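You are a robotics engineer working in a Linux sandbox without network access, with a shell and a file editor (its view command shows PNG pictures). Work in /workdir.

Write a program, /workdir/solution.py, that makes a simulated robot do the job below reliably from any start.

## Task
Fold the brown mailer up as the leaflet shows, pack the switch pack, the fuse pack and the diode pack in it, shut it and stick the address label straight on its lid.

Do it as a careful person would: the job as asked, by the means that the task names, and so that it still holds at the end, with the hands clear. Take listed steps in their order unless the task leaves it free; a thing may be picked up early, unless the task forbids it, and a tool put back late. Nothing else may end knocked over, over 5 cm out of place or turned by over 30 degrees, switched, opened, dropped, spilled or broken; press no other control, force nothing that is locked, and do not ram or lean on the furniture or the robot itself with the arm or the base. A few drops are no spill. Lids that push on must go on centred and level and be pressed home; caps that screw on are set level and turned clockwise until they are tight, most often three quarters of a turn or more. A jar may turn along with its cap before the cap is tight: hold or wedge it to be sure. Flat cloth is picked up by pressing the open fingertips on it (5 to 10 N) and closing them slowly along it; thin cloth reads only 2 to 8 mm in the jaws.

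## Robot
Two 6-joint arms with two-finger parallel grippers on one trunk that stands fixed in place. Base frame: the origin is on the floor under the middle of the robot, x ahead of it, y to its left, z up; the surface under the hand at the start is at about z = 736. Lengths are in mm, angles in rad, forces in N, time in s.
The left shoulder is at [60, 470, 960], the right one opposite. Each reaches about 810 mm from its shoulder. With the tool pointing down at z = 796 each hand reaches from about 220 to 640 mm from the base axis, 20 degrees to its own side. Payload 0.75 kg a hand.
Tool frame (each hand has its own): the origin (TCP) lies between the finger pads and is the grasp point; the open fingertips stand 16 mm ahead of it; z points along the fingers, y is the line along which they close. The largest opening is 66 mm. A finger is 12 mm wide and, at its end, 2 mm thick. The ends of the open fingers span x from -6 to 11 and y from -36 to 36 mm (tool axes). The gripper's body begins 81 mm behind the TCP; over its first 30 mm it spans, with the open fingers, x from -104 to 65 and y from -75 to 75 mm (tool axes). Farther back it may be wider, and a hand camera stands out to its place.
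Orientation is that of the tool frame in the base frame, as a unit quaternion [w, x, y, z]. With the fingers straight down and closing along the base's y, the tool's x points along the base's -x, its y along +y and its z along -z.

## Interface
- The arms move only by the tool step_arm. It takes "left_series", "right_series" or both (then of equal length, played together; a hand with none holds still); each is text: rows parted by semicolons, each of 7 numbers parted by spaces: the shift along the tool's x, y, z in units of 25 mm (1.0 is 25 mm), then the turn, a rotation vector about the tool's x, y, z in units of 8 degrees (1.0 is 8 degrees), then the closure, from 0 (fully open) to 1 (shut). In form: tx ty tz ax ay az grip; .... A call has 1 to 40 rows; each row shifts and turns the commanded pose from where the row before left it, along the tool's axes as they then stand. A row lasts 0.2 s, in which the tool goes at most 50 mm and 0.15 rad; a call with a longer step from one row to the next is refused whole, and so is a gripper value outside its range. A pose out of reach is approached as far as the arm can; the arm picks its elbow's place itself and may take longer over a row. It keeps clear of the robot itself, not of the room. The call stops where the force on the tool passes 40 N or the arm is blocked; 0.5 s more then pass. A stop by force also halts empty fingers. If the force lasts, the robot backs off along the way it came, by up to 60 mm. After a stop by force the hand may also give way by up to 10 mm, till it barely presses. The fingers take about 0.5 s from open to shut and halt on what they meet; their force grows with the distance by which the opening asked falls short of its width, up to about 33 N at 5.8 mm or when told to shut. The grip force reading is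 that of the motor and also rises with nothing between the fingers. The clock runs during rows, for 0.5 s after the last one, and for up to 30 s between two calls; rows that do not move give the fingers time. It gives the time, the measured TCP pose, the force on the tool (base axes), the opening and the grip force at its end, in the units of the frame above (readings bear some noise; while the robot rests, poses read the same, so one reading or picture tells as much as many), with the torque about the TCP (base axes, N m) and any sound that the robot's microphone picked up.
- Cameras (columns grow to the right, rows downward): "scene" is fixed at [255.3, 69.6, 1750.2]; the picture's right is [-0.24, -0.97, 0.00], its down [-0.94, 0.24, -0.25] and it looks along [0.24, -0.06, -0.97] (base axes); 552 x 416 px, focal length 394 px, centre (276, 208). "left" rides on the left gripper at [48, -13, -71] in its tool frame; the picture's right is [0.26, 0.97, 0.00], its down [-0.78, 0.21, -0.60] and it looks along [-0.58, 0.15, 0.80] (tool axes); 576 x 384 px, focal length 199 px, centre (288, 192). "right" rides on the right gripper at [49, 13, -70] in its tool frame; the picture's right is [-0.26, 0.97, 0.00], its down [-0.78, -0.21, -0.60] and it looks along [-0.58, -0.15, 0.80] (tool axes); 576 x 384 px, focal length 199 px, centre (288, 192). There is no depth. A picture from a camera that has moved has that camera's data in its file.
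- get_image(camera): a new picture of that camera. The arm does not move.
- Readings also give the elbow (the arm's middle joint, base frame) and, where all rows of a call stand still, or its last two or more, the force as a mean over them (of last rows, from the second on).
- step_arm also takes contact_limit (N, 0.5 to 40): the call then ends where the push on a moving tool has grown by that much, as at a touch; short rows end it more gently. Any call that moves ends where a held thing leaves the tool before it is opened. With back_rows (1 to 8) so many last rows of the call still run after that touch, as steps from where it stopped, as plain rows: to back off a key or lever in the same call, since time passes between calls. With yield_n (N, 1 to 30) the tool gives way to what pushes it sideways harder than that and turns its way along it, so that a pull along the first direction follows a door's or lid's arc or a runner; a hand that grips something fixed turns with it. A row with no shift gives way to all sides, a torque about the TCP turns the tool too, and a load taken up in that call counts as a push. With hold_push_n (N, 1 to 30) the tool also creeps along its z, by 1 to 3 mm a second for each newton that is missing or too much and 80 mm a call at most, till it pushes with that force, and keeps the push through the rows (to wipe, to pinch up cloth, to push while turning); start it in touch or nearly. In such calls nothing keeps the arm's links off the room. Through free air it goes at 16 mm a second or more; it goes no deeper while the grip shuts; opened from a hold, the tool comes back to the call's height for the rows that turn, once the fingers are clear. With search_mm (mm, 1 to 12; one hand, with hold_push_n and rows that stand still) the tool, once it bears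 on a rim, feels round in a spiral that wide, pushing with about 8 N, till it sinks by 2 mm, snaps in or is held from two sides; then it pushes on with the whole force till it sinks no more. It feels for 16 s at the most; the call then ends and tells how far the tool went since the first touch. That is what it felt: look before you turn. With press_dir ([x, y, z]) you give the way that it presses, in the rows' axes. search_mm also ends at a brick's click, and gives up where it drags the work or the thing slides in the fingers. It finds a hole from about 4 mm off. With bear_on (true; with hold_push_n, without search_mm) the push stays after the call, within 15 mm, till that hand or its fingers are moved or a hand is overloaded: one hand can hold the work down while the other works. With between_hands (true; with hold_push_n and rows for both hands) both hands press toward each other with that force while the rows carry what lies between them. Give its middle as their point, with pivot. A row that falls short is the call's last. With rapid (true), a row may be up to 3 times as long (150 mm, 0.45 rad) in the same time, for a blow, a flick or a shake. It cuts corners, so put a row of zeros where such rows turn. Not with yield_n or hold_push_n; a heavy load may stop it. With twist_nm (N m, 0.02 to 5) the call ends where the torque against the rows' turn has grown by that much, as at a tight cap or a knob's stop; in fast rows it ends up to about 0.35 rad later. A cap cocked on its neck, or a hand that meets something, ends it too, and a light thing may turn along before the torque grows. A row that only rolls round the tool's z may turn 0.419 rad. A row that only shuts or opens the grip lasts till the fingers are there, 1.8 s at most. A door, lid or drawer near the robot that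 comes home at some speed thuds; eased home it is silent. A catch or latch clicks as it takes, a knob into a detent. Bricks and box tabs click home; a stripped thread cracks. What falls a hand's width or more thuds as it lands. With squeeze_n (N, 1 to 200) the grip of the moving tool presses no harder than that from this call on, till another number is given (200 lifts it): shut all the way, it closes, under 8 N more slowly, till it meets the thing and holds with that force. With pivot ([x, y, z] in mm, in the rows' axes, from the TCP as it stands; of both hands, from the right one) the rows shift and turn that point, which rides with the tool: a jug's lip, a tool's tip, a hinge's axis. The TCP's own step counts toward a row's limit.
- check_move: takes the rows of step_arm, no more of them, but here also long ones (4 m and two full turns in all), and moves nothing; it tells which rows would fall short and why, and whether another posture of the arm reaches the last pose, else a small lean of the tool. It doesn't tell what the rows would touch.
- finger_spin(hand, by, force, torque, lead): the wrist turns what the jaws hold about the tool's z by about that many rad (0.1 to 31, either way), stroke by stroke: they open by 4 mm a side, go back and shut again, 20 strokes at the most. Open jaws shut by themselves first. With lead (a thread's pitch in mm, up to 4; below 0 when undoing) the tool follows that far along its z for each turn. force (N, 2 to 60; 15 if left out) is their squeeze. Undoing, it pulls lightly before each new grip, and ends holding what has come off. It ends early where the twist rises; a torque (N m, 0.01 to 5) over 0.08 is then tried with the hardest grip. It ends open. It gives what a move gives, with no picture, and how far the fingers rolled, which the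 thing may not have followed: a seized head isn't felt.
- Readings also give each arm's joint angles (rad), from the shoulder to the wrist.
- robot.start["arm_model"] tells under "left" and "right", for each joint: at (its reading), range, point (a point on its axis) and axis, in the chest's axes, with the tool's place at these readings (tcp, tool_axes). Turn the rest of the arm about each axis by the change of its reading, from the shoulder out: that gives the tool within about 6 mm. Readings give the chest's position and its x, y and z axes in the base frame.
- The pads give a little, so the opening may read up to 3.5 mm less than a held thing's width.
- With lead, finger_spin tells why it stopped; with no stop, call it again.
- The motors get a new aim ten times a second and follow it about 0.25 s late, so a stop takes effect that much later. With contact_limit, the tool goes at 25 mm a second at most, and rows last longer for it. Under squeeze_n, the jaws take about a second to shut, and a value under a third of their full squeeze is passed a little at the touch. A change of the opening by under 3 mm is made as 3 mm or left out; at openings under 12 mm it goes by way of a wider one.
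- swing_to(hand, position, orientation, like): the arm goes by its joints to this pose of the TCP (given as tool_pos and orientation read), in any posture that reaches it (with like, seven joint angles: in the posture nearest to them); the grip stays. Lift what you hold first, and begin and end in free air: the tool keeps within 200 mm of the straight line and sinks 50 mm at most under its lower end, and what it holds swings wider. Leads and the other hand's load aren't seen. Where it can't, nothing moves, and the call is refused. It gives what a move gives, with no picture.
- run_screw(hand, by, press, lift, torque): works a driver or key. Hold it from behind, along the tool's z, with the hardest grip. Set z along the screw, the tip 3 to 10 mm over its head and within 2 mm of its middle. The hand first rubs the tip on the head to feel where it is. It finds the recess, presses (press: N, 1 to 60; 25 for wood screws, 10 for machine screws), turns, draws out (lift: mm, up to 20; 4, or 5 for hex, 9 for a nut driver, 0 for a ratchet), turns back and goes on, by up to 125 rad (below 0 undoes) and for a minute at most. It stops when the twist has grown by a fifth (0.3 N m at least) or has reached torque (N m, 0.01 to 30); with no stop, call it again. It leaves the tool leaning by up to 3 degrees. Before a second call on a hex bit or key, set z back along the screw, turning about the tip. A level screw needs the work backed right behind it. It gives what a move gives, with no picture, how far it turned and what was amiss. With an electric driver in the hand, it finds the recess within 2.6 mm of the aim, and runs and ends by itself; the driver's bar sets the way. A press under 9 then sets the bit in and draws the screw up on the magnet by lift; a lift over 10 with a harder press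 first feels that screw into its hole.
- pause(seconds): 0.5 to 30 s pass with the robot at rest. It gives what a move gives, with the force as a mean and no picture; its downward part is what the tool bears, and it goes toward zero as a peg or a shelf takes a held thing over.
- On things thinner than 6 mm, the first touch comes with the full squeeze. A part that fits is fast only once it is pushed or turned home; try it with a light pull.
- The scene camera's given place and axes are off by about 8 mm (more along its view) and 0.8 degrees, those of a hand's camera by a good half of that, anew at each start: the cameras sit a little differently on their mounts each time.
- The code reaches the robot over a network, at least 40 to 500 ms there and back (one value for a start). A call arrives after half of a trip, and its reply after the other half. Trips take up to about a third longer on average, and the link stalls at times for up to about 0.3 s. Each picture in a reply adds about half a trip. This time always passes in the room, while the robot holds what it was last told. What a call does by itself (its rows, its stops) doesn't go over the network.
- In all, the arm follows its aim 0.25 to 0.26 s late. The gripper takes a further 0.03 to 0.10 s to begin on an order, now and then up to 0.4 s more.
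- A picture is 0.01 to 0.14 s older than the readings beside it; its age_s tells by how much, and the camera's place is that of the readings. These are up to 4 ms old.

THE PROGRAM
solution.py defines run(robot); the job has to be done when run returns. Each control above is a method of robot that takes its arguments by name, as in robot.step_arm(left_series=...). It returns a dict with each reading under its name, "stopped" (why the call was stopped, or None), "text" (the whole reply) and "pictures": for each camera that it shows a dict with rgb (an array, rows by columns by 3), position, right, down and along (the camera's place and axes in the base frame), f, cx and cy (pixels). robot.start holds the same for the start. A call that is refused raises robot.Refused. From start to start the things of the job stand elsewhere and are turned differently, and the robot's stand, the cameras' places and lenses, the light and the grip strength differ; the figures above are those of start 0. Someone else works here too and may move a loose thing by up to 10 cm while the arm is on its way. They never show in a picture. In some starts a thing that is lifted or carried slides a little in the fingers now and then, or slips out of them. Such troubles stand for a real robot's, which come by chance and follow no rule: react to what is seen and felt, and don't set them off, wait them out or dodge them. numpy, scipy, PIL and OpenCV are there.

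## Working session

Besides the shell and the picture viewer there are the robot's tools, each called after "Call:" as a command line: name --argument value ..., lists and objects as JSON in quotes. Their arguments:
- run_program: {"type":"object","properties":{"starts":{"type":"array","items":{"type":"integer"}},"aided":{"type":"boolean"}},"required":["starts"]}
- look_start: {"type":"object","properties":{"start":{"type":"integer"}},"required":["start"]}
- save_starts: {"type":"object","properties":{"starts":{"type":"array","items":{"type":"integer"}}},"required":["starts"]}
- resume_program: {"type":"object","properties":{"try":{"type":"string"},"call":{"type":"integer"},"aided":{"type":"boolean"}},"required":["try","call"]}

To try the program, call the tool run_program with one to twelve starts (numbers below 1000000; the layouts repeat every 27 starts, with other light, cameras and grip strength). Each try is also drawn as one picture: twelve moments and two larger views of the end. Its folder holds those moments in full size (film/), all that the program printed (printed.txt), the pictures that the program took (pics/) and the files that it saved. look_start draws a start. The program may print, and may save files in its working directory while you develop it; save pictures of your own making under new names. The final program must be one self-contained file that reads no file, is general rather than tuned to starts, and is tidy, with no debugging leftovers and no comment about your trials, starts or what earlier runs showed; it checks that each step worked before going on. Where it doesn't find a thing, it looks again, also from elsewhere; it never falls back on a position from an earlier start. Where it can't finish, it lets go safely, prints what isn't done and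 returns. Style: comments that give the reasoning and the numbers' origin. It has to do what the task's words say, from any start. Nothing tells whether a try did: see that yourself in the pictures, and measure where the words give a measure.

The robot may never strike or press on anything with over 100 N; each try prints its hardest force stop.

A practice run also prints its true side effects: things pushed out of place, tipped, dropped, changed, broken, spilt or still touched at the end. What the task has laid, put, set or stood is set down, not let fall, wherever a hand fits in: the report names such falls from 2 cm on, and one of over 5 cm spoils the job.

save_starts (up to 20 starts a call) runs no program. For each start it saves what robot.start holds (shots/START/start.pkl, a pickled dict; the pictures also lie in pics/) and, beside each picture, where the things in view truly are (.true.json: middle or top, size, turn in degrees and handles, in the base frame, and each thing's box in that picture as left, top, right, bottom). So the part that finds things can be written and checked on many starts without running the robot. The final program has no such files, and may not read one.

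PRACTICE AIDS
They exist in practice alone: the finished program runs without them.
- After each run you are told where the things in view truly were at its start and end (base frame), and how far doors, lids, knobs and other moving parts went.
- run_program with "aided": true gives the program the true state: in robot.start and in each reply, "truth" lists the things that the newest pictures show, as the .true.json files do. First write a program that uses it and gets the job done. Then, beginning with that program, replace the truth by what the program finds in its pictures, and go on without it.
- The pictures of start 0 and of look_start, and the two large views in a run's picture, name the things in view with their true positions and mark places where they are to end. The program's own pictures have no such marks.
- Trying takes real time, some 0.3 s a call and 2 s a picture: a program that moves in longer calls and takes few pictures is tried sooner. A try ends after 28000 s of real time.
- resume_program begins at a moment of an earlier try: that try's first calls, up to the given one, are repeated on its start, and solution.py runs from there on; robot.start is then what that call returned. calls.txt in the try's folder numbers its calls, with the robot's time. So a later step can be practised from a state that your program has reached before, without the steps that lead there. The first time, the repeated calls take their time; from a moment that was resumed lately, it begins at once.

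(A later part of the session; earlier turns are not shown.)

```bash
cd /workdir && cat src/30_kinematics.py src/35_arms.py src/50_room.py
```

```text
# ---------------------------------------------------------------------------
# The arms' kinematics and shape
# ---------------------------------------------------------------------------
# Six joints: waist, shoulder, elbow, forearm roll, wrist pitch, tool roll.  At
# zero the arm points straight up.  The lengths
# follow from the joints' places in robot.start["arm_model"].

UPPER_ARM, FOREARM, HAND = 305.85, 300.0, 199.7
JOINT_AXES = Z, Y, Y, Z, Y, Z
SHOULDER = {'left': np.array([60.0, 470.0, 960.0]), 'right': np.array([60.0, -470.0, 960.0])}
# The joints' ranges less a margin.  The wrist pitch stays well above zero and
# the elbow bent, because the robot's own solver loses its way at both.
JOINT_LOW = np.array([-2.6, -1.2, 0.3, -2.95, 0.3, -2.95])
JOINT_HIGH = np.array([2.6, 1.37, 2.7, 2.95, 2.1, 2.95])

OPEN = 66.0
# A fingertip is a chisel edge at this z of the tool, between these two x.
TIP_Z, TIP_X = 15.5, (-1.0, 8.5)
TIP = np.array([np.mean(TIP_X), 0.0, TIP_Z])
FINGER_TAPER = 0.38  # how much thicker a finger gets per mm from its tip


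def link_frames(shoulder, q):
    """The frames of the six joints and, last, of the tool."""
    frames = [shift(shoulder)]
    for j, (axis, length) in enumerate(zip(JOINT_AXES, (0, 0, UPPER_ARM, FOREARM, 0, 0))):
        frames.append(frames[-1] @ shift(length * Z) @ turn(axis, np.degrees(q[..., j])))
    return frames[1:] + [frames[-1] @ shift(HAND * Z)]


def forward(shoulder, q):
    return link_frames(shoulder, q)[-1]


def backward(shoulder, tool):
    """Joints for a tool pose, elbow up and wrist pitch positive.  Out of reach,
    the elbow comes out straight, which is outside its allowed range."""
    wrist = apply(tool, -HAND * Z) - shoulder
    cos_elbow = np.clip((dot(wrist, wrist) - UPPER_ARM ** 2 - FOREARM ** 2) / (2 * UPPER_ARM * FOREARM), -1, 1)
    waist, elbow = np.arctan2(wrist[..., 1], wrist[..., 0]), np.arccos(cos_elbow)
    lift = (np.arctan2(norm(wrist[..., :2]), wrist[..., 2])
            - np.arctan2(FOREARM * np.sin(elbow), UPPER_ARM + FOREARM * cos_elbow))
    forearm = (turn(Z, np.degrees(waist)) @ turn(Y, np.degrees(lift + elbow)))[..., :3, :3]
    m = np.swapaxes(forearm, -1, -2) @ tool[..., :3, :3]
    return np.stack([waist, lift, elbow, np.arctan2(m[..., 1, 2], m[..., 0, 2]),
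                     np.arccos(np.clip(m[..., 2, 2], -1, 1)), np.arctan2(m[..., 2, 1], -m[..., 2, 0])], -1)


def joint_margin(q):
    """How far (rad) the nearest joint is from its end.  The wrist bends less toward
    the side of the big camera, which would meet the forearm."""
    camera_side = 2.1 - 0.55 * np.clip(-1.3 * np.cos(q[..., 5]), 0, 1) - q[..., 4]
    return np.minimum(np.minimum(q - JOINT_LOW, JOINT_HIGH - q).min(-1), camera_side)


def trunk_gap(shoulder, tool):
    """The robot keeps the centre line of an arm 222 mm from the base's axis.  This is how much farther it is."""
    wrist = apply(tool, -HAND * Z)
    points = [shoulder + share * (wrist - shoulder) for share in (0.7, 0.85, 1)]
    return norm(np.array(points + [apply(tool, -HAND / 2 * Z), tool[..., :3, 3]]) * LEVEL).min(0) - 222


def hand_balls(gap):
    """Balls (x, y, z, radius in the tool frame) that fill the hand at this opening."""
    balls = []
    for back in (3, 8, 15, 24, 36, 52, 70):  # each finger is a wedge that widens from its tip
        r = min(1 + 0.21 * back, 14)
        balls += [(x, side * (gap / 2 + 0.95 * r), TIP_Z - back, r) for side in (-1, 1)
                  for x in (TIP_X[0] - 0.4 * back + r, TIP_X[1] + 0.24 * back - r)]
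    balls += [(x, y, -90, 15) for x in (-10, 10) for y in (-63, 63)]  # the ends of the fingers' rail
    balls += [(0, y, -95, 24) for y in (-36, 36)]
    balls += [(52, 0, -84, 19), (-80, 0, -112, 32)]  # the two cameras
    balls += [(-4, 0, -112, 38), (0, 0, -158, 36), (0, 0, -HAND, 42)]  # motors and wrist
    return np.array(balls, float)


# The fingers' tips, middles and roots and the hand's body; they suffice for coarse checks.
SPARSE = np.r_[4, 7, 16, 19, 24:39]


def moved_balls(pose, balls):
    centres = balls[:, :3] @ np.swapaxes(pose[..., :3, :3], -1, -2) + pose[..., None, :3, 3]
    return np.concatenate([centres, np.broadcast_to(balls[:, 3:], centres.shape[:-1] + (1,))], -1)


FOREARM_BALLS = np.array([(0, 0, z, 40) for z in (0, 60, 120, 180, 240)], float)


def balls_apart(a, b):
    """The least gap between two sets of balls."""
    gaps = norm(a[..., :, None, :3] - b[..., None, :, :3]) - a[..., :, None, 3] - b[..., None, :, 3]
    return gaps.min((-1, -2))
# ---------------------------------------------------------------------------
# Driving the arms
# ---------------------------------------------------------------------------

# The servos are springs (N m per rad): to push, a joint is sent past its place.
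STIFFNESS = np.array([170.0, 250.0, 230.0, 70.0, 150.0, 25.0])
# The weights of upper arm, forearm and hand: the joint that carries each, its place along the link, and N.
WEIGHTS = (1, 200, 7.8), (2, 170, 7.4), (5, 80, 8.8)
# A joint sags under its load, and friction, which grows with the load, leaves it short of its command.
SAG = np.array([2, 3, 2, 2, 2, 2]) / 1000  # rad per N m
FRICTION = np.array([2.5, 2, 2, 2.5, 4.5, 2.5]) / 1000  # rad
LOAD_FRICTION = np.array([1.9, 2.1, 1.4, 1.9, 1.9, 1.9]) / 1000  # rad per N m
MOTOR_LOW = np.array([-3.0, -1.7, 0.1, -3.04, 0.15, -3.04])
MOTOR_HIGH = np.array([3.0, 1.405, 2.88, 3.04, 2.19, 3.04])
ROW_SECONDS, ROW_SHIFT, ROW_TURN, CALL_ROWS = 0.2, 49.0, 0.147, 40
NO_PUSH = np.zeros(3)

# One step of a path: joints, opening of the fingers, force that the tip exerts.
Row = namedtuple('Row', 'q gap push')


class Arm:
    """One arm.  Its joint angles are the true ones: the readings plus their calibrated errors."""

    def __init__(self, name, reply):
        self.name, self.shoulder, self.reply = name, SHOULDER[name], reply
        self.nominal_mount = inverse(self.reported()) @ camera_pose(reply['pictures'][name])
        self.set_errors(np.zeros(18))
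        self.sent = self.reported()
        self.habits = np.zeros((2, 6))  # this arm's own extra sag and friction, as shares of the usual friction
        self.laden = False
        self.restart()

    def set_errors(self, errors):
        """Errors of the joints' zeros, of the camera's mount and of the arm's foot, six each."""
        self.zero = errors[:6]
        self.mount = self.nominal_mount @ nudge(errors[6:12])
        self.foot = self.usual_foot = shift(self.shoulder) @ nudge(errors[12:]) @ shift(-self.shoulder)

    def restart(self):
        """Go on from the measured pose."""
        self.q, self.sense, self.trim, self.push = self.joints(), np.zeros(6), np.zeros(6), NO_PUSH
        self.gap = float(np.clip(self.reading('gripper_width'), 0, OPEN))

    def reading(self, key):
        return np.array(self.reply[f'{self.name}_{key}'], float)

    def reported(self):
        axes = Rotation.from_quat(np.roll(self.reading('orientation'), -1))
        return pose_of(axes.as_matrix(), self.reading('tool_pos'))

    def joints(self):
        return backward(self.shoulder, self.reported()) + self.zero

    def tool(self, q=None):
        """The tool's true pose, at the measured joints unless others are given."""
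        return self.foot @ forward(self.shoulder, self.joints() if q is None else q)

    def solve(self, tool):
        return backward(self.shoulder, inverse(self.foot) @ tool)

    def balls(self, q, gap, which=slice(None)):
        frames = link_frames(self.shoulder, q)
        return np.concatenate([moved_balls(self.foot @ frames[-1], hand_balls(gap)[which]),
                               moved_balls(self.foot @ frames[2], FOREARM_BALLS)], -2)

    def torques(self, link, point, force):
        """What a force at this point of a link (6: the tool) does to the joints, in N m."""
        frames = np.array(link_frames(self.shoulder, self.q))
        moments = np.cross(apply(frames[link], point) - frames[:6, :3, 3], force) / 1000
        return dot(rotate(frames[:6], JOINT_AXES), moments) * (np.arange(6) <= link)

    def command(self, row):
        """The pose to ask for so that the arm ends up at the row's joints with the row's push."""
        self.sense = np.clip(self.sense + (row.q - self.q) / 0.001, -1, 1)
        self.q, self.gap, self.push = row
        load = sum(self.torques(link, place * Z, -weight * Z) for link, place, weight in WEIGHTS)
        effort = self.torques(6, TIP, row.push)
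        # Pressing down takes the arm's weight off the joints, and with it most of their friction.
        self.friction, rubbing = (FRICTION + LOAD_FRICTION * abs(net) for net in (load, load - effort))
        lead = (self.friction * self.habits[0] - SAG * load + rubbing * self.sense * (1 + self.habits[1])
                + effort / STIFFNESS + self.trim)
        return forward(self.shoulder, np.clip(row.q - self.zero + lead, MOTOR_LOW, MOTOR_HIGH))

    def learn(self):
        """After a long move through free air: adapt to how far it missed."""
        miss = np.clip((self.q - self.joints()) / self.friction, -1, 1)
        self.habits += 0.1 * np.array([miss, miss * self.sense])


class Path:
    """Rows for one arm, built up from where it was last sent."""

    def __init__(self, arm):
        self.arm, self.rows = arm, []
        self.last = Row(arm.q, arm.gap, arm.push)

    def through(self, joints, gap=None, push=None):
        """Opening and push change evenly on the way."""
        first = self.last
        gap, push = first.gap if gap is None else gap, first.push if push is None else np.asarray(push)
        for k, q in enumerate(joints, 1):
            share = k / len(joints)
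            self.last = Row(q, first.gap + (gap - first.gap) * share, first.push + (push - first.push) * share)
            self.rows.append(self.last)
        return self

    def line(self, tool, speed=100.0, point=TIP, gap=None, push=None):
        start = self.arm.tool(self.last.q)
        rows = max(norm(apply(tool, point) - apply(start, point)) / (speed * ROW_SECONDS),
                   norm(twist_of(inverse(start) @ tool)[:3]) / 0.1)
        joints = self.arm.solve(between(start, tool, np.linspace(0, 1, int(rows) + 2)[1:], point))
        if joint_margin(joints).min() < -0.06 or abs(np.diff([self.last.q, *joints], axis=0)).max() > 0.6:
            raise Setback(f'the {self.arm.name} arm cannot follow a line')
        return self.through(joints, gap, push)

    def by(self, offset, speed=100.0, **changes):
        return self.line(shift(offset) @ self.arm.tool(self.last.q), speed, **changes)

    def wait(self, seconds=ROW_SECONDS, **changes):
        return self.through([self.last.q] * round(seconds / ROW_SECONDS), **changes)


def joint_line(a, b):
    """Joints from a (left out) to b, in steps of at most 35 mm and 0.13 rad of the tool."""
    tools = forward(np.zeros(3), np.linspace(a, b, 13))
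    steps = twist_of(inverse(tools[:-1]) @ tools[1:])
    rows = 12 * max(norm(steps[:, :3]).max() / 0.13, norm(steps[:, 3:]).max() / 35)
    return np.linspace(a, b, int(max(rows, abs(b - a).max() / 0.2)) + 2)[1:]


class Rig:
    """The robot's two arms and three cameras."""

    def __init__(self, robot):
        self.robot = robot
        self.left, self.right = self.arms = [Arm(name, robot.start) for name in SHOULDER]
        self.scene_pose = camera_pose(robot.start['pictures']['scene'])
        self.table_colours = {}
        self.table_z = 736.0  # from the robot's description; calibration replaces it
        self.clicks = 0
        self.resynchronise()

    def other(self, arm):
        return self.right if arm is self.left else self.left

    def take(self, reply):
        for arm in self.arms:
            arm.reply = reply
        self.clicks += 'click' in reply.get('heard', '')

    def move(self, *paths, **options):
        """Play the paths of one or both arms together."""
        paths = [path for path in paths if path.rows]
        if not paths:
            return
        for path in paths:
            joints, gaps, _ = map(np.array, zip(*path.rows))
            tools = path.arm.tool(joints)
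            if (apply(tools, TIP)[:, 2] - abs(tools[:, 2, 1]) * gaps / 2).min() < self.table_z - 6:
                raise Setback('a move would have led into the table')
        # The last row is given twice, so that the arm is at rest when it is read.
        count, rows = max(len(path.rows) for path in paths) + 1, {path.arm: path.rows for path in paths}
        self.play([[(arm.command(rows[arm][:k + 1][-1]) if arm in rows else arm.sent, arm.gap) for arm in self.arms]
                   for k in range(count)], options)

    def play(self, commands, options):
        """Send commands, each a pose and an opening for either arm, as rows that are short enough."""
        while commands:
            series, sources = ([], []), []
            while commands and len(sources) < CALL_ROWS:
                sources.append(commands)
                steps = np.array([twist_of(inverse(arm.sent) @ pose) for arm, (pose, _) in zip(self.arms, commands[0])])
                parts = int(max(norm(steps[:, :3]).max() / ROW_TURN, norm(steps[:, 3:]).max() / ROW_SHIFT)) + 1
                for arm, step, (_, gap), rows in zip(self.arms, steps / parts, commands[0], series):
                    numbers = (*step[3:] / 25, *np.degrees(step[:3]) / 8, np.clip(1 - gap / OPEN, 0, 1))
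                    rows.append(' '.join(f'{number:.6f}' for number in numbers))
                    arm.sent = arm.sent @ nudge(step)
                commands = commands[1:] if parts == 1 else commands
            reply = self.robot.step_arm(left_series=';'.join(series[0]), right_series=';'.join(series[1]), **options)
            self.take(reply)
            if reply['stopped'] or 'out of reach' in reply['text']:
                self.resynchronise()
                # Card that brushes both fingers counts as a thing held and lost; the move can go on from there.
                brushed = re.search(r'row (\d+).*held thing left', reply['stopped'] or '')
                if not brushed:
                    for arm in self.arms:
                        arm.restart()
                    raise Setback(f"a move was cut short ({str(reply['stopped'] or 'out of reach')[:60]})")
                commands = sources[:int(brushed[1])][-1]

    def resynchronise(self):
        """Rows are relative, so the commanded pose has to be known.  A swing to where the tool is sets it."""
        for arm in self.arms:
            arm.sent = arm.reported()
            try:
                self.take(self.robot.swing_to(
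                    hand=arm.name, position=arm.sent[:3, 3].tolist(), like=arm.reading('joint angles').tolist(),
                    orientation=np.roll(Rotation.from_matrix(arm.sent[:3, :3]).as_quat(), 1).tolist()))
            except self.robot.Refused:
                pass

    def pause(self, seconds):
        self.take(self.robot.pause(seconds=seconds))

    def settle(self, *arms, within=0.8):
        """In free air: correct what friction has left of the last move."""
        for _ in range(6):
            paths = []
            for arm in arms:
                goal, now = arm.q, arm.joints()
                if norm(apply(arm.tool(now), TIP) - apply(arm.tool(goal), TIP)) > within:
                    # Joints within a count of their encoders are left alone.  About half of an error is chance.
                    off = (goal - now) * (abs(goal - now) > [0.0012, 0.0012, 0.0015, 0.004, 0.003, 0.01])
                    arm.q, arm.trim = goal - off, np.clip(arm.trim + off / 2, -0.02, 0.02)
                    paths.append(Path(arm).through([goal]))
            if not paths:
                return
            self.move(*paths)

    def view(self, arm=None):
        """A new picture from an arm's camera, or from the scene camera."""
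        name = arm.name if arm else 'scene'
        picture = self.robot.get_image(camera=name)['pictures'][name]
        if name not in self.table_colours:
            self.table_colours[name] = table_colour(picture)
        return View(picture, arm.tool() @ arm.mount if arm else self.scene_pose, self.table_colours[name])
# ---------------------------------------------------------------------------
# The other things on the table
# ---------------------------------------------------------------------------

PACKS = {'switch pack': (56.0, 40.0), 'fuse pack': (52.0, 32.0), 'diode pack': (58.0, 36.0)}
PACK_HEIGHT = 16.0
LABEL = (70.0, 46.0)
LABEL_HEIGHT = 75.5
# The label lies on its feeder's front edge; the feeder's middle is this far along the label's y.
FEEDER, FEEDER_BEHIND = (120.0, 120.0), 60.0

# How things look from above: rectangles round one middle, with colours divided by the table's.
WHITE = (1.6, 1.4, 1.25)
LOOKS = {name: [(size, colour), (np.multiply(size, (0.89, 0.74)), WHITE)] for (name, size), colour
         in zip(PACKS.items(), ((0.35, 0.6, 1.05), (1.5, 0.35, 0.27), (0.5, 0.9, 0.48)))}
LOOKS['label'] = [(FEEDER, (0.5, 0.47, 0.45)), (LABEL, WHITE)]


def hues(rgb, brightness):
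    """Two colour ratios and the brightness, with the given weight; all are 0 on the table."""
    red, green, blue = np.moveaxis(rgb, 2, 0)
    grey = rgb.mean(2)
    return np.dstack([(red - blue) / (grey + 0.1), (2 * green - red - blue) / (grey + 0.1), brightness * (grey - 1)])


def spot(view, name, near, spread, yaws, cell):
    """Find a pack or the label by its looks; near is at the height of its top.
    Gives the correlation and the pose of its top."""
    width, brightness = (100, 3.0) if name == 'label' else (80, 0.4)

    def draw(yaw, ticks):
        local = apply(turn(Z, -yaw), np.stack(np.meshgrid(ticks, ticks, [0.0]), -1)[:, :, 0])
        rgb = np.ones(local.shape)
        for size, colour in LOOKS[name]:
            inside = (np.divide(size, 2) - abs(local[..., :2])).min(-1)
            rgb += (colour - rgb) * np.clip(inside / cell + 0.5, 0, 1)[..., None]
        return hues(cv2.GaussianBlur(rgb, (0, 0), 0.8), brightness)

    return best_match(view, hues(view.rgb, brightness), draw, width, np.asarray(near), spread, yaws, cell,
                      cv2.TM_CCOEFF_NORMED)


def spot_closely(view, name, guess, spread=25.0, turns=24):
    """The same for a thing whose pose is roughly known; it need not lie level."""
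    score, view = 0.0, copy.copy(view)
    for spread, yaws, cell in ((spread, range(-turns, turns + 1, 4), 2.0), (3.0, np.arange(-4, 4.1, 0.5), 0.7)):
        eye, view.pose = view.pose, inverse(guess) @ view.pose
        score, found = spot(view, name, np.zeros(3), spread, yaws, cell)
        guess, view.pose = guess @ found, eye
    return score, guess


def disc(radius):
    return cv2.getStructuringElement(cv2.MORPH_ELLIPSE, (2 * int(radius) + 1,) * 2)


def morph(mask, operation, radius):
    return cv2.morphologyEx(mask.astype(np.uint8), operation, disc(radius)) > 0


def rectangle_corners(size, z=0.0):
    return np.array([(-1, -1, 1), (1, -1, 1), (1, 1, 1), (-1, 1, 1)]) * [size[0] / 2, size[1] / 2, z]


class Room:
    """What hands and mailer have to keep clear of, as plan views with a height each.

    A thing's picture, cast on the table from the scene camera, covers its true
    footprint, so the plans err on the safe side."""

    CELL = 4.0
    XS, YS = np.arange(-200, 1200, CELL), np.arange(-1100, 1100, CELL)
    # The robot's mounting plate ends at this x and z; a turret stands under each shoulder.
    PLATE_X, PLATE_Z, TURRET = 187.0, 833.0, 85.0

    def __init__(self, view, mailer, packs, label):
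        self.table_z = mailer.pose[2, 3]
        self.places = np.stack(np.meshgrid(self.XS, self.YS, [self.table_z], indexing='ij'), -1)[:, :, 0]
        pixels = view.project(self.places)
        bare = (cv2.GaussianBlur(abs(view.warmth), (0, 0), 1) < 0.085) & view.table & (view.grey > 0.5)
        plate = self.places[..., 0] < self.PLATE_X
        bare = self.large(morph((view.sample(bare, pixels) > 0.5) & ~plate, cv2.MORPH_OPEN, 2))
        hull = cv2.convexHull(self.places[bare][:, :2].astype(np.float32))
        hull = cv2.approxPolyDP(hull, 6, True)[:, 0]
        sides = np.roll(hull, -1, 0) - hull
        self.inward = -unit(sides[sides[:, 0].argmin()])  # along the table's left edge
        rightward = self.inward[::-1] * [1, -1]
        self.off_table = self.distances(self.polygon(hull))
        self.from_edge = self.distances(~self.polygon(hull))
        # The table goes on behind the leaflets and to the right of the picture.
        top = self.polygon(np.concatenate([hull + a * self.inward + b * rightward
                                           for a in (0, 500) for b in (0, 500)]))
        known = [mailer.corners(name) for name in NAMES]
        known += [apply(pose, rectangle_corners(PACKS[name])) for name, pose in packs.items()]
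        feeder = np.concatenate([apply(label, rectangle_corners(FEEDER, z) + FEEDER_BEHIND * Y)
                                 for z in (0, -LABEL_HEIGHT)])
        known += [feeder, apply(label, rectangle_corners(LABEL))]
        known = np.any([self.polygon(view.ground(view.project(c), self.table_z)) for c in known], 0)
        things = morph(top & ~plate & ~morph(bare, cv2.MORPH_DILATE, 1) & ~morph(known, cv2.MORPH_DILATE, 3),
                       cv2.MORPH_OPEN, 3)
        depth = self.places[..., :2] @ self.inward - (hull @ self.inward).min()
        turrets = np.any([norm((self.places - s) * LEVEL) < self.TURRET for s in SHOULDER.values()], 0)
        # Small things are as low as the wooden block, large ones as the torch; the leaflets stand at the back.
        self.layers = {'things': (self.distances(things), self.table_z + 40),
                       'large things': (self.distances(self.large(things)), self.table_z + 82),
                       'leaflets': (self.distances(self.large(things & (depth > 400))), self.table_z + 270),
                       'feeder': (self.distances(self.polygon(feeder)), label[2, 3]),
                       'label': (self.distances(self.polygon(apply(label, rectangle_corners(LABEL)))), label[2, 3]),
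                       'plate': (self.distances(plate), self.PLATE_Z),
                       'turrets': (self.distances(turrets), 1000.0)}
        self.put_packs(packs)

    def put_packs(self, packs):
        plan = np.zeros(self.places.shape[:2], bool)
        for name, pose in packs.items():
            plan |= self.polygon(apply(pose, rectangle_corners(PACKS[name])))
        self.layers['packs'] = (self.distances(plan), self.table_z + PACK_HEIGHT)

    def polygon(self, points):
        """The plan of the points' convex hull."""
        cells = np.rint((points[:, :2] - [self.XS[0], self.YS[0]]) / self.CELL).astype(np.int32)
        plan = np.zeros(self.places.shape[:2], np.uint8)
        return cv2.fillConvexPoly(plan, cv2.convexHull(cells[:, ::-1].copy()), 1) > 0

    def large(self, plan):
        """The plan's connected patches of more than 80 cm2."""
        labels, _ = ndimage.label(plan)
        return plan & (np.bincount(labels.ravel())[labels] * self.CELL ** 2 > 8000)

    def distances(self, plan):
        cells = cv2.distanceTransform((~plan).astype(np.uint8), cv2.DIST_L2, cv2.DIST_MASK_PRECISE)
        return np.minimum(cells, 1000) * np.float32(self.CELL)

    def cells(self, points):
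        return tuple(np.clip((points[..., k] - ticks[0]) / self.CELL + 0.5, 0, len(ticks) - 1).astype(np.int32)
                     for k, ticks in enumerate((self.XS, self.YS)))

    def clearance(self, balls, layers=None):
        """The least gap between a set of balls and the things in the room."""
        cells, nearest = self.cells(balls), np.inf
        for distances, top in (self.layers[name] for name in layers or self.layers):
            nearest = np.minimum(nearest, distances[cells] ** 2 + np.maximum(balls[..., 2] - top, 0) ** 2)
        return (np.sqrt(nearest) - balls[..., 3]).min(-1)

    def crowding(self, mailer, stations):
        """How badly the mailer, in its present shape, lies at these stations: from 0 (well) to 1 (not at all)."""
        rim = apply(mailer.at(np.eye(4)).frames[EDGE_PANEL], EDGE_POINT)[::3]
        rim = moved_balls(stations, np.c_[rim, np.zeros(len(rim))])
        raised = rim[:, rim[0, :, 2] > self.table_z + 25]
        corners = moved_balls(stations, np.c_[PANELS['bottom'].outline, np.zeros((4, 2))])
        tight = [(35 - self.clearance(rim, ('things', 'large things', 'feeder'))) / 30,
                 np.minimum((20 - self.clearance(rim, ('packs',))) / 20, 0.95),  # a pack may at worst be nudged
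                 self.off_table[self.cells(corners)].max(1) / 45,
                 self.off_table[self.cells(rim)].max(1) / 400]
        if raised.size:
            tight.append((30 - self.clearance(raised, ('plate', 'label', 'leaflets'))) / 25)
        return np.max(tight, 0)
```

```bash
cd /workdir && cat src/58_planning.py src/60_bench.py
```

```text
# ---------------------------------------------------------------------------
# Planning: which arm, which way, and where the mailer has to lie for it
# ---------------------------------------------------------------------------
# A task is one stroke, or two for the two hands (the second mostly holds the
# mailer down).  A station is a pose of the mailer on the table.

# mismatch tells from the two hands' spots what it costs to use them together.
# lift is how far the holding hand raises its part of the mailer while the other gets underneath.
# lead is the arm that has to make the first stroke.  spared are balls in the room that the mailer must leave free.
Task = namedtuple('Task', 'strokes mismatch lift lead spared', defaults=(lambda a, b: 0, 0, None, np.zeros((0, 4))))
Part = namedtuple('Part', 'arm stroke way')


def way_costs(room, arm, stroke, stations):
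    """How awkward each way of the stroke is for the arm, by station and way; inf if it cannot be done."""
    wrists = np.array([apply(key.tool, -HAND * Z) for key in stroke.keys], np.float32)
    shoulders = apply(inverse(stations), arm.shoulder).astype(np.float32)
    station, way = np.nonzero(np.all([norm(w - shoulders[:, None]) < 598 for w in wrists], 0))
    strain, before = np.zeros(len(way)), None
    balls = SPARSE if stroke.anchor is None else SPARSE[4:]  # to pick a thing up, the fingers have to come near it
    for key in stroke.keys:
        tool = stations[station] @ key.tool[way]
        q = arm.solve(tool)
        tip = apply(tool, fingertip(stroke.ways.finger[way], key.gap))
        # Each of these is 1 at its limit and 0 where there is room to spare.
        tight = [1 - joint_margin(q) / 0.12,
                 (35 - room.clearance(moved_balls(tool, hand_balls(key.gap)[balls]))) / 25,
                 (25 - trunk_gap(arm.shoulder, tool)) / 15,
                 (abs(q - (q if before is None else before)).max(-1) - 0.5) / 0.4,
                 (40 - room.from_edge[room.cells(tip)]) / 25 * (tip[:, 2] < room.table_z + 8)]
        strain = np.max([strain, *tight], 0)
        station, way, strain, before = (values[strain < 1] for values in (station, way, strain, q))
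    costs = np.full((len(stations), len(stroke.ways.cost)), np.inf)
    # The arms were calibrated with the forearm rolled by up to 1.6 rad, and an arm that is
    # nearly straight has little say in how hard it pushes.
    costs[station, way] = (stroke.ways.cost[way] + 4 * strain ** 2 + 0.3 * before[:, 3] ** 2
                           + 5 * np.maximum(0.9 - before[:, 2], 0) ** 2)
    return costs


def holding_costs(room, arm, stroke, track):
    """The same for keeping hold from the start of a track up to each of its poses.  No joint may flip on the way."""
    costs = way_costs(room, arm, stroke, track)
    costs[1:][abs(np.diff(arm.solve(track[:, None] @ stroke.keys[2].tool), axis=0)).max(-1) > 0.6] = np.inf
    return np.maximum.accumulate(costs)


def swept_balls(arm, stroke, ways, station):
    """The room that the arm takes in the course of each of these ways."""
    keys = stroke.keys[::-1][::1 + len(stroke.keys) // 8]
    return np.concatenate([arm.balls(arm.solve(station @ key.tool[ways]), key.gap, SPARSE) for key in keys], -2)


def cheapest(costs, count):
    order = np.argsort(costs)[:count]
    return order[np.isfinite(costs[order])]


def pair_up(arms, task, costs, stations):
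    """The cheapest ways that keep the arms clear of each other at all these stations.  Gives the cost and the parts."""
    strokes = task.strokes
    # A little chance in the short list keeps it from being all of one kind.
    ways = [cheapest(c + np.random.default_rng(0).uniform(0, 3, len(c)), 100) for c in costs]
    if not all(map(len, ways)):
        return np.inf, None
    if len(strokes) == 1:
        return costs[0].min(), [Part(arms[0], strokes[0], costs[0].argmin())]
    total = (costs[0][ways[0], None] + costs[1][ways[1]]
             + task.mismatch(strokes[0].ways.spot[ways[0], None], strokes[1].ways.spot[ways[1]]))
    first, second = ([swept_balls(*part, station).astype(np.float32) for station in stations]
                     for part in zip(arms, strokes, ways))
    best = (np.inf, None)
    for k, row in enumerate(total):
        worth = np.flatnonzero(row < best[0])
        if len(worth):
            apart = np.min([balls_apart(a[k], b[worth]) for a, b in zip(first, second)], 0)
            row = row[worth] + np.where(apart > 10, 4 * np.maximum((35 - apart) / 25, 0) ** 2, np.inf)
            if row.min() < best[0]:
                best = (row.min(), list(map(Part, arms, strokes, (ways[0][k], ways[1][worth[row.argmin()]]))))
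    return best


def has_room(room, task, stations):
    """Whether the mailer can go through the task's shapes at these stations."""
    keys, spared = task.strokes[0].keys, moved_balls(inverse(stations), task.spared)
    return np.all([(keys[0].shape.distance(spared[..., :3]) - spared[..., 3] > 20).all(1)]
                  + [room.crowding(key.shape, stations) < 1 for key in keys[2::3]], 0)


def cast_task(room, arms, task, station):
    """Share a task out among the arms.  Gives the cost and the parts."""
    if not has_room(room, task, station[None]):
        return np.inf, None
    return min((pair_up(order, task, [way_costs(room, *part, station[None])[0] for part in zip(order, task.strokes)],
                        [station]) for order in (arms, arms[::-1]) if task.lead is not order[1]), key=lambda option: option[0])


# Two fingertips turn the blank without slipping if they press small panels at least this far apart.
DRAG_SPREAD = 240.0


def lying_spots(shape):
    """The middles of the small panels that lie flat on the table, on their top face."""
    return np.reshape([shape.corners(name).mean(0) * LEVEL + CARD * Z for name in NAMES
                       if shape.corners(name)[:, 2].max() < 6 and name.endswith(('ear', 'wing', 'er wall'))], (-1, 3))


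def hold_strain(room, arms, shape, stations):
    """Roughly how hard it is to shift and to turn the mailer at these stations: from 0 (easy) to 1 (impossible)."""
    towing = np.full(len(stations), np.inf)
    for count, stroke, arm in itertools.product((4, 24), handles(shape), arms[::-1]):
        dear = towing > 3
        towing[dear] = np.minimum(towing[dear], way_costs(room, arm, stroke.thinned(count), stations[dear]).min(1, initial=np.inf))
    spots = lying_spots(shape)
    there = apply(stations[:, None], spots)
    left, right = np.maximum([(norm((there - shoulder) * LEVEL) - 600) / 60 for shoulder in SHOULDER.values()],
                             np.maximum((45 - room.from_edge[room.cells(there)]) / 25, 0.25))
    a, b = np.nonzero(norm(spots - spots[:, None]) > DRAG_SPREAD)
    turning = np.minimum(np.clip(towing / 6 - 0.5, 0, 1), np.maximum(left[:, a], right[:, b]).min(1, initial=1))
    return np.minimum(turning, np.minimum(left, right).min(1, initial=1)), turning


class Stations:
    """A grid of stations, and the shortest way to slide the mailer to each of them."""

    TICKS = np.arange(200, 621, 20.0), np.arange(-420, 161, 20.0), np.arange(0, 360, 10.0)
    LEVER = 2.5  # mm of sliding that a degree of turning counts as

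    def __init__(self, room, arms, mailer, shunned=()):
        self.room, self.arms, self.start = room, arms, mailer.pose
        x, y, yaw = np.meshgrid(*self.TICKS, indexing='ij')
        self.poses = lying(x, y, room.table_z, yaw).reshape(-1, 4, 4)
        self.crowding = np.concatenate([room.crowding(mailer, part) for part in np.array_split(self.poses, 30)])
        free, strains = self.crowding < 1, np.ones((2, x.size))
        strains[:, free] = np.maximum(self.crowding[free], hold_strain(room, arms, mailer.at(np.eye(4)), self.poses[free]))
        for pose in shunned:
            strains[1, self.apart(self.poses, pose) < 36] = 1
        toll, turning_toll = np.where(strains < 1, 1 + 30 * strains ** 2, np.inf)
        self.crowding = strains[0]
        index = np.arange(x.size).reshape(x.shape)
        links = []
        for step in itertools.product((-1, 0, 1), repeat=3):
            a, b = index.ravel(), np.roll(index, step, (0, 1, 2)).ravel()
            length = self.apart(self.poses[a], self.poses[b])
            tolls = np.maximum(turning_toll[a], turning_toll[b]) if step[2] else toll[b]
            links.append(np.c_[a, b, length * np.where(length > 0, tolls, 0)][length < 40])
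        near = np.flatnonzero(self.apart(self.poses, self.start) < 36)
        links.append(np.c_[np.full(len(near), x.size), near, (self.apart(self.poses[near], self.start) + 1) * toll[near]])
        a, b, length = np.concatenate(links).T
        use = np.isfinite(length) & (length > 0)
        graph = sparse.csr_matrix((length[use], (a[use].astype(int), b[use].astype(int))), (x.size + 1,) * 2)
        effort, self.previous = dijkstra(graph, indices=x.size, return_predecessors=True)
        self.effort = effort[:-1]

    @classmethod
    def apart(cls, a, b):
        return np.hypot(norm(a[..., :2, 3] - b[..., :2, 3]), cls.LEVER * wrap(yaw_of(a) - yaw_of(b)))

    @classmethod
    def in_steps(cls, track, step):
        return np.concatenate([track[:1]] + [between(a, b, np.linspace(0, 1, int(cls.apart(a, b) / step) + 2)[1:])
                                             for a, b in zip(track, track[1:])])

    def track(self, goal):
        """The poses on the way from the start to a station."""
        if goal == len(self.poses):
            return self.start[None]
        return np.concatenate([self.track(self.previous[goal]), self.poses[[goal]]])

    def best_for(self, tasks, random):
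        """A station that serves the first of the tasks and as many as possible of those after it."""
        open_to = np.flatnonzero(np.isfinite(self.effort))
        stations = random.permutation(open_to)[:1500]
        costs = self.effort[stations] / 200 + 6 * self.crowding[stations] ** 2
        rounds = []
        for task in tasks:
            alone = np.array([[way_costs(self.room, arm, stroke.thinned(60), self.poses[stations]).min(1, initial=np.inf)
                               for stroke in task.strokes] for arm in self.arms])
            costs = costs + (alone[:, 0] + alone[::-1, 1:].sum(1))[[task.lead is not arm for arm in self.arms[::-1]]].min(0)
            keep = cheapest(costs, 600)
            keep = keep[has_room(self.room, task, self.poses[stations[keep]])][:400] if len(keep) else keep
            if not len(keep):
                break
            stations, costs = stations[keep], costs[keep]
            rounds.append((task, stations, costs))
        # So far each arm was taken by itself; the best few stations now have to pass the full test.
        served = {}
        for _, stations, _ in rounds:
            for station in stations[[k * k for k in range(8) if k * k < len(stations)]]:
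                if station not in served:
                    costs = (cast_task(self.room, self.arms, task, self.poses[station])[0] for task, _, _ in rounds)
                    gains = np.cumsum([9 - cost for cost in itertools.takewhile(np.isfinite, costs)])
                    served[station] = max(gains, default=-np.inf) - self.effort[station] / 200 - 6 * self.crowding[station] ** 2
        if max(served.values(), default=-np.inf) == -np.inf:
            raise Setback('there is no place on the table where the arms can do this')
        return max(served, key=served.get)
# ---------------------------------------------------------------------------
# The bench: knowing where things are, and getting about among them
# ---------------------------------------------------------------------------

# With these joints a hand hangs in front of its shoulder, out of the scene camera's way.
PARKED = np.array([0.0, -0.09, 1.78, 0.0, 1.45, 0.0])
# How large the errors in Arm.set_errors are expected to be, from the robot's description.
ERROR_SIZES = np.repeat([0.03, 0.03, 0.008, 4.0, 0.005, 3.0], 3)


class Bench:
    def __init__(self, robot):
        self.rig = Rig(robot)
        self.random = np.random.default_rng(0)
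        self.mailer = self.room = self.label = None
        self.packs = {}  # those still on the table

    @property
    def shape(self):
        return self.mailer.at(np.eye(4))

    # Getting about

    def clearance(self, arm, joints, gap, other_balls):
        balls = arm.balls(joints, gap)
        nearest = np.minimum(self.mailer.distance(balls[..., :3]), balls[..., 2] - self.rig.table_z)
        return np.min([(nearest - balls[..., 3]).min(-1), self.room.clearance(balls),
                       balls_apart(balls, other_balls), 3 * trunk_gap(arm.shoulder, arm.tool(joints))], 0)

    def route(self, arm, goal, gap, other_balls, wanted=30.0):
        """Joints that lead to the goal and keep clear of everything, or None.  Detours
        lift the arm at the shoulder near either end and, failing that, stray at random."""
        lift = -np.eye(6)[1]
        detours = [[]] + [[arm.q + a * lift, goal + b * lift] for a, b in
                          sorted(itertools.product((0.0, 0.12, 0.3, 0.55), repeat=2), key=sum)[1:]]
        stray = self.random.normal(size=(120, 3, 6)) * [0.2, 0.1, 0.25, 0.2, 0.2, 0.2]
        detours += [[arm.q + a + 0.15 * lift, (arm.q + goal) / 2 + b + 0.5 * lift, goal + c + 0.15 * lift]
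                    for a, b, c in stray]
        best = (np.inf, None)
        for detour in detours:
            stops = [arm.q, *(np.clip(q, JOINT_LOW, JOINT_HIGH) for q in detour), goal]
            joints = np.concatenate([[arm.q]] + [joint_line(a, b) for a, b in zip(stops, stops[1:])])
            fine = ndimage.zoom(joints, (3, 1), order=1, mode='nearest')
            clear = np.min([self.clearance(arm, fine, g, other_balls) for g in {arm.gap, gap}], 0)
            # Near its ends the route cannot be much clearer than they are.
            way = np.r_[0, np.cumsum(norm(np.diff(arm.tool(fine)[:, :3, 3], axis=0)))]
            needed = np.minimum(wanted, np.minimum(clear[0] + 0.15 * way, clear[-1] + 0.15 * (way[-1] - way)))
            lack = (needed - clear).max()
            if lack < best[0] and clear.min() > min(6, clear[0] - 2, clear[-1] - 2):
                best = (lack, joints[1:])
                if lack < 3:
                    break
        return best[1]

    def travel(self, goals, wanted=30.0):
        """Bring one or both arms to their goals, each given as (joints, opening)."""
        goals = {arm: (q, arm.gap if arm.laden else gap) for arm, (q, gap) in goals.items()}
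        for order in itertools.permutations(goals):
            standing = {arm: arm.balls(arm.q, arm.gap) for arm in self.rig.arms}
            paths = []
            for arm in order:
                joints = self.route(arm, *goals[arm], standing[self.rig.other(arm)], wanted)
                if joints is None:
                    break
                standing[arm] = arm.balls(*goals[arm])
                arm.trim = np.zeros(6)  # it belonged to the old posture
                paths.append(Path(arm).through(joints, goals[arm][1], NO_PUSH).wait())
            else:
                steps = np.arange(max(len(path.rows) for path in paths))
                swept = [path.arm.balls(np.array([row.q for row in path.rows]).take(steps, 0, mode='clip'), OPEN)
                         for path in paths]
                for together in [paths] if balls_apart(swept[0], swept[-1]).min() > 25 else zip(paths):
                    self.rig.move(*together)
                for path in paths:
                    if len(path.rows) > 4:
                        path.arm.learn()
                return
        raise Setback('there is no clear way for the arms')

    def park(self, *arms):
        self.travel({arm: (PARKED, OPEN) for arm in arms or self.rig.arms})

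    def viewpoints(self, arm, target, distances, clear=40.0, elevations=(40, 88)):
        """Random postures in which the hand's camera has the target in the part
        of its picture that the fingers leave free."""
        count = 1500
        axes = leaning(*self.random.uniform([0, elevations[0], 0], [360, elevations[1], 360], (count, 3)).T)
        aim = turn(X, self.random.uniform(-25, -5, count)) @ turn(Y, self.random.uniform(-15, 15, count))
        camera = shift(target) @ axes @ shift(np.outer(self.random.uniform(*distances, count), -Z)) @ aim
        joints = arm.solve(camera @ inverse(arm.mount))
        joints = joints[(joint_margin(joints) > 0.1) & (abs(joints[:, 3]) < 1.6)]
        other = self.rig.other(arm)
        return joints[self.clearance(arm, joints, OPEN, other.balls(other.q, other.gap)) > clear]

    # Finding things

    def survey(self, view):
        """Find the packs, the label and the obstacles in a scene picture taken with the arms parked."""
        z = self.rig.table_z
        found = {name: spot(view, name, (480, 50, z + PACK_HEIGHT), 330, range(0, 180, 10), 3) for name in PACKS}
        score, self.label = spot(view, 'label', (560, 100, z + LABEL_HEIGHT), 280, range(-175, 0, 5), 3)
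        self.packs = {name: pose for name, (score, pose) in found.items()}
        self.room = Room(view, self.mailer, self.packs, self.label)

    def calibrate(self):
        """The flat blank is a target of known shape.  Pictures of it from many postures
        give each arm's errors, the table's height and the scene camera's true pose."""
        rig = self.rig
        scene = rig.view()
        score, self.mailer = search(scene, Mailer(shift([450, -130, rig.table_z])), 300, range(0, 360, 4))
        if score < 0.6:
            raise Setback('the blank is not in sight')
        self.survey(scene)
        sightings = {arm: self.sight_blank(arm) for arm in rig.arms}

        def misfit(x):
            rows = [x[4:]]
            for arm, errors in zip(rig.arms, x[4:].reshape(2, -1)):
                arm.set_errors(errors * ERROR_SIZES)
                readings, cameras, weights = sightings[arm]
                off = twist_of(inverse(lying(*x[:4]) @ cameras) @ arm.tool(readings + arm.zero) @ arm.mount)
                rows.append(np.einsum('nij,nj->ni', weights, off).ravel())
            return np.concatenate(rows)

        first = np.r_[self.mailer.pose[:3, 3], yaw_of(self.mailer.pose), np.zeros(2 * len(ERROR_SIZES))]
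        best = optimize.least_squares(misfit, first, loss='soft_l1', f_scale=2.0).x
        scatter = np.sqrt(np.mean(misfit(best) ** 2))
        for arm in rig.arms:
            arm.q = arm.joints()
        rig.table_z, self.mailer = best[2], Mailer(lying(*best[:4]))
        scene = rig.view()
        self.locate_camera(scene, 40)
        rig.scene_pose = scene.pose = self.mailer.pose @ scene.pose
        self.survey(scene)
        return scatter

    def locate_camera(self, view, spread):
        """Give the view its pose in the flat blank's frame."""
        _, seen = search(view, self.mailer, spread, yaw_of(self.mailer.pose) + np.arange(-10, 11, 2))
        view.pose = inverse(seen.pose) @ view.pose
        return fit_camera(view, Mailer())

    def sight_blank(self, arm, count=11):
        """Joint readings, camera poses in the blank's frame and their weights, from postures far apart."""
        postures = np.concatenate([self.viewpoints(arm, apply(self.mailer.pose, [x, y, 0]), (170, 330), 70, (30, 88))
                                   for x, y in ((0, 0), (0, 140), (-80, 40), (80, 40))])
        chosen = [arm.q]
        for _ in range(count):
            apart = norm((postures[:, None] - chosen) * [3, 3, 3, 1.2, 1.5, 0.6]).min(1)
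            chosen.append(postures[apart.argmax()])
        sightings, chosen = [], chosen[1:]
        while chosen:
            self.travel({arm: (chosen.pop(np.argmin(norm(np.array(chosen) - arm.q))), OPEN)}, wanted=60)
            view = self.rig.view(arm)
            information, fitting = self.locate_camera(view, 70)
            if fitting > 70:
                # The encoders' steps alone leave 1.5 mrad and 0.4 mm.
                doubt = np.linalg.inv(information) + np.diag(np.repeat([0.0015, 0.4], 3) ** 2)
                sightings.append((arm.joints() - arm.zero, view.pose, np.linalg.cholesky(np.linalg.inv(doubt)).T))
        self.park(arm)
        if len(sightings) < 6:
            raise Setback(f'the {arm.name} camera saw too little of the blank')
        return tuple(map(np.array, zip(*sightings)))

    def look(self, *arms):
        """Bring the mailer's pose up to date from the scene camera and these arms' cameras."""
        for arm in self.rig.arms:
            arm.foot = arm.usual_foot
        views = [self.rig.view(arm) for arm in (None, *arms)]
        _, found = search(views[0], self.mailer, 130, yaw_of(self.mailer.pose) + np.arange(-30, 31, 3))
        if norm(found.pose[:3, 3] - self.mailer.pose[:3, 3]) > 8 or abs(yaw_of(inverse(found.pose) @ self.mailer.pose)) > 4:
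            self.mailer = found
        self.mailer, _ = fit_mailer(views[:1], self.mailer, (5, 3, 2))
        self.mailer, fitting = fit_mailer(views, self.mailer)
        # What is left of an arm's errors in this posture shows in how far its camera had to give.
        for arm, view in zip(arms, views[1:]):
            arm.foot = view.pose @ inverse(arm.tool() @ arm.mount) @ arm.foot
        return fitting
```

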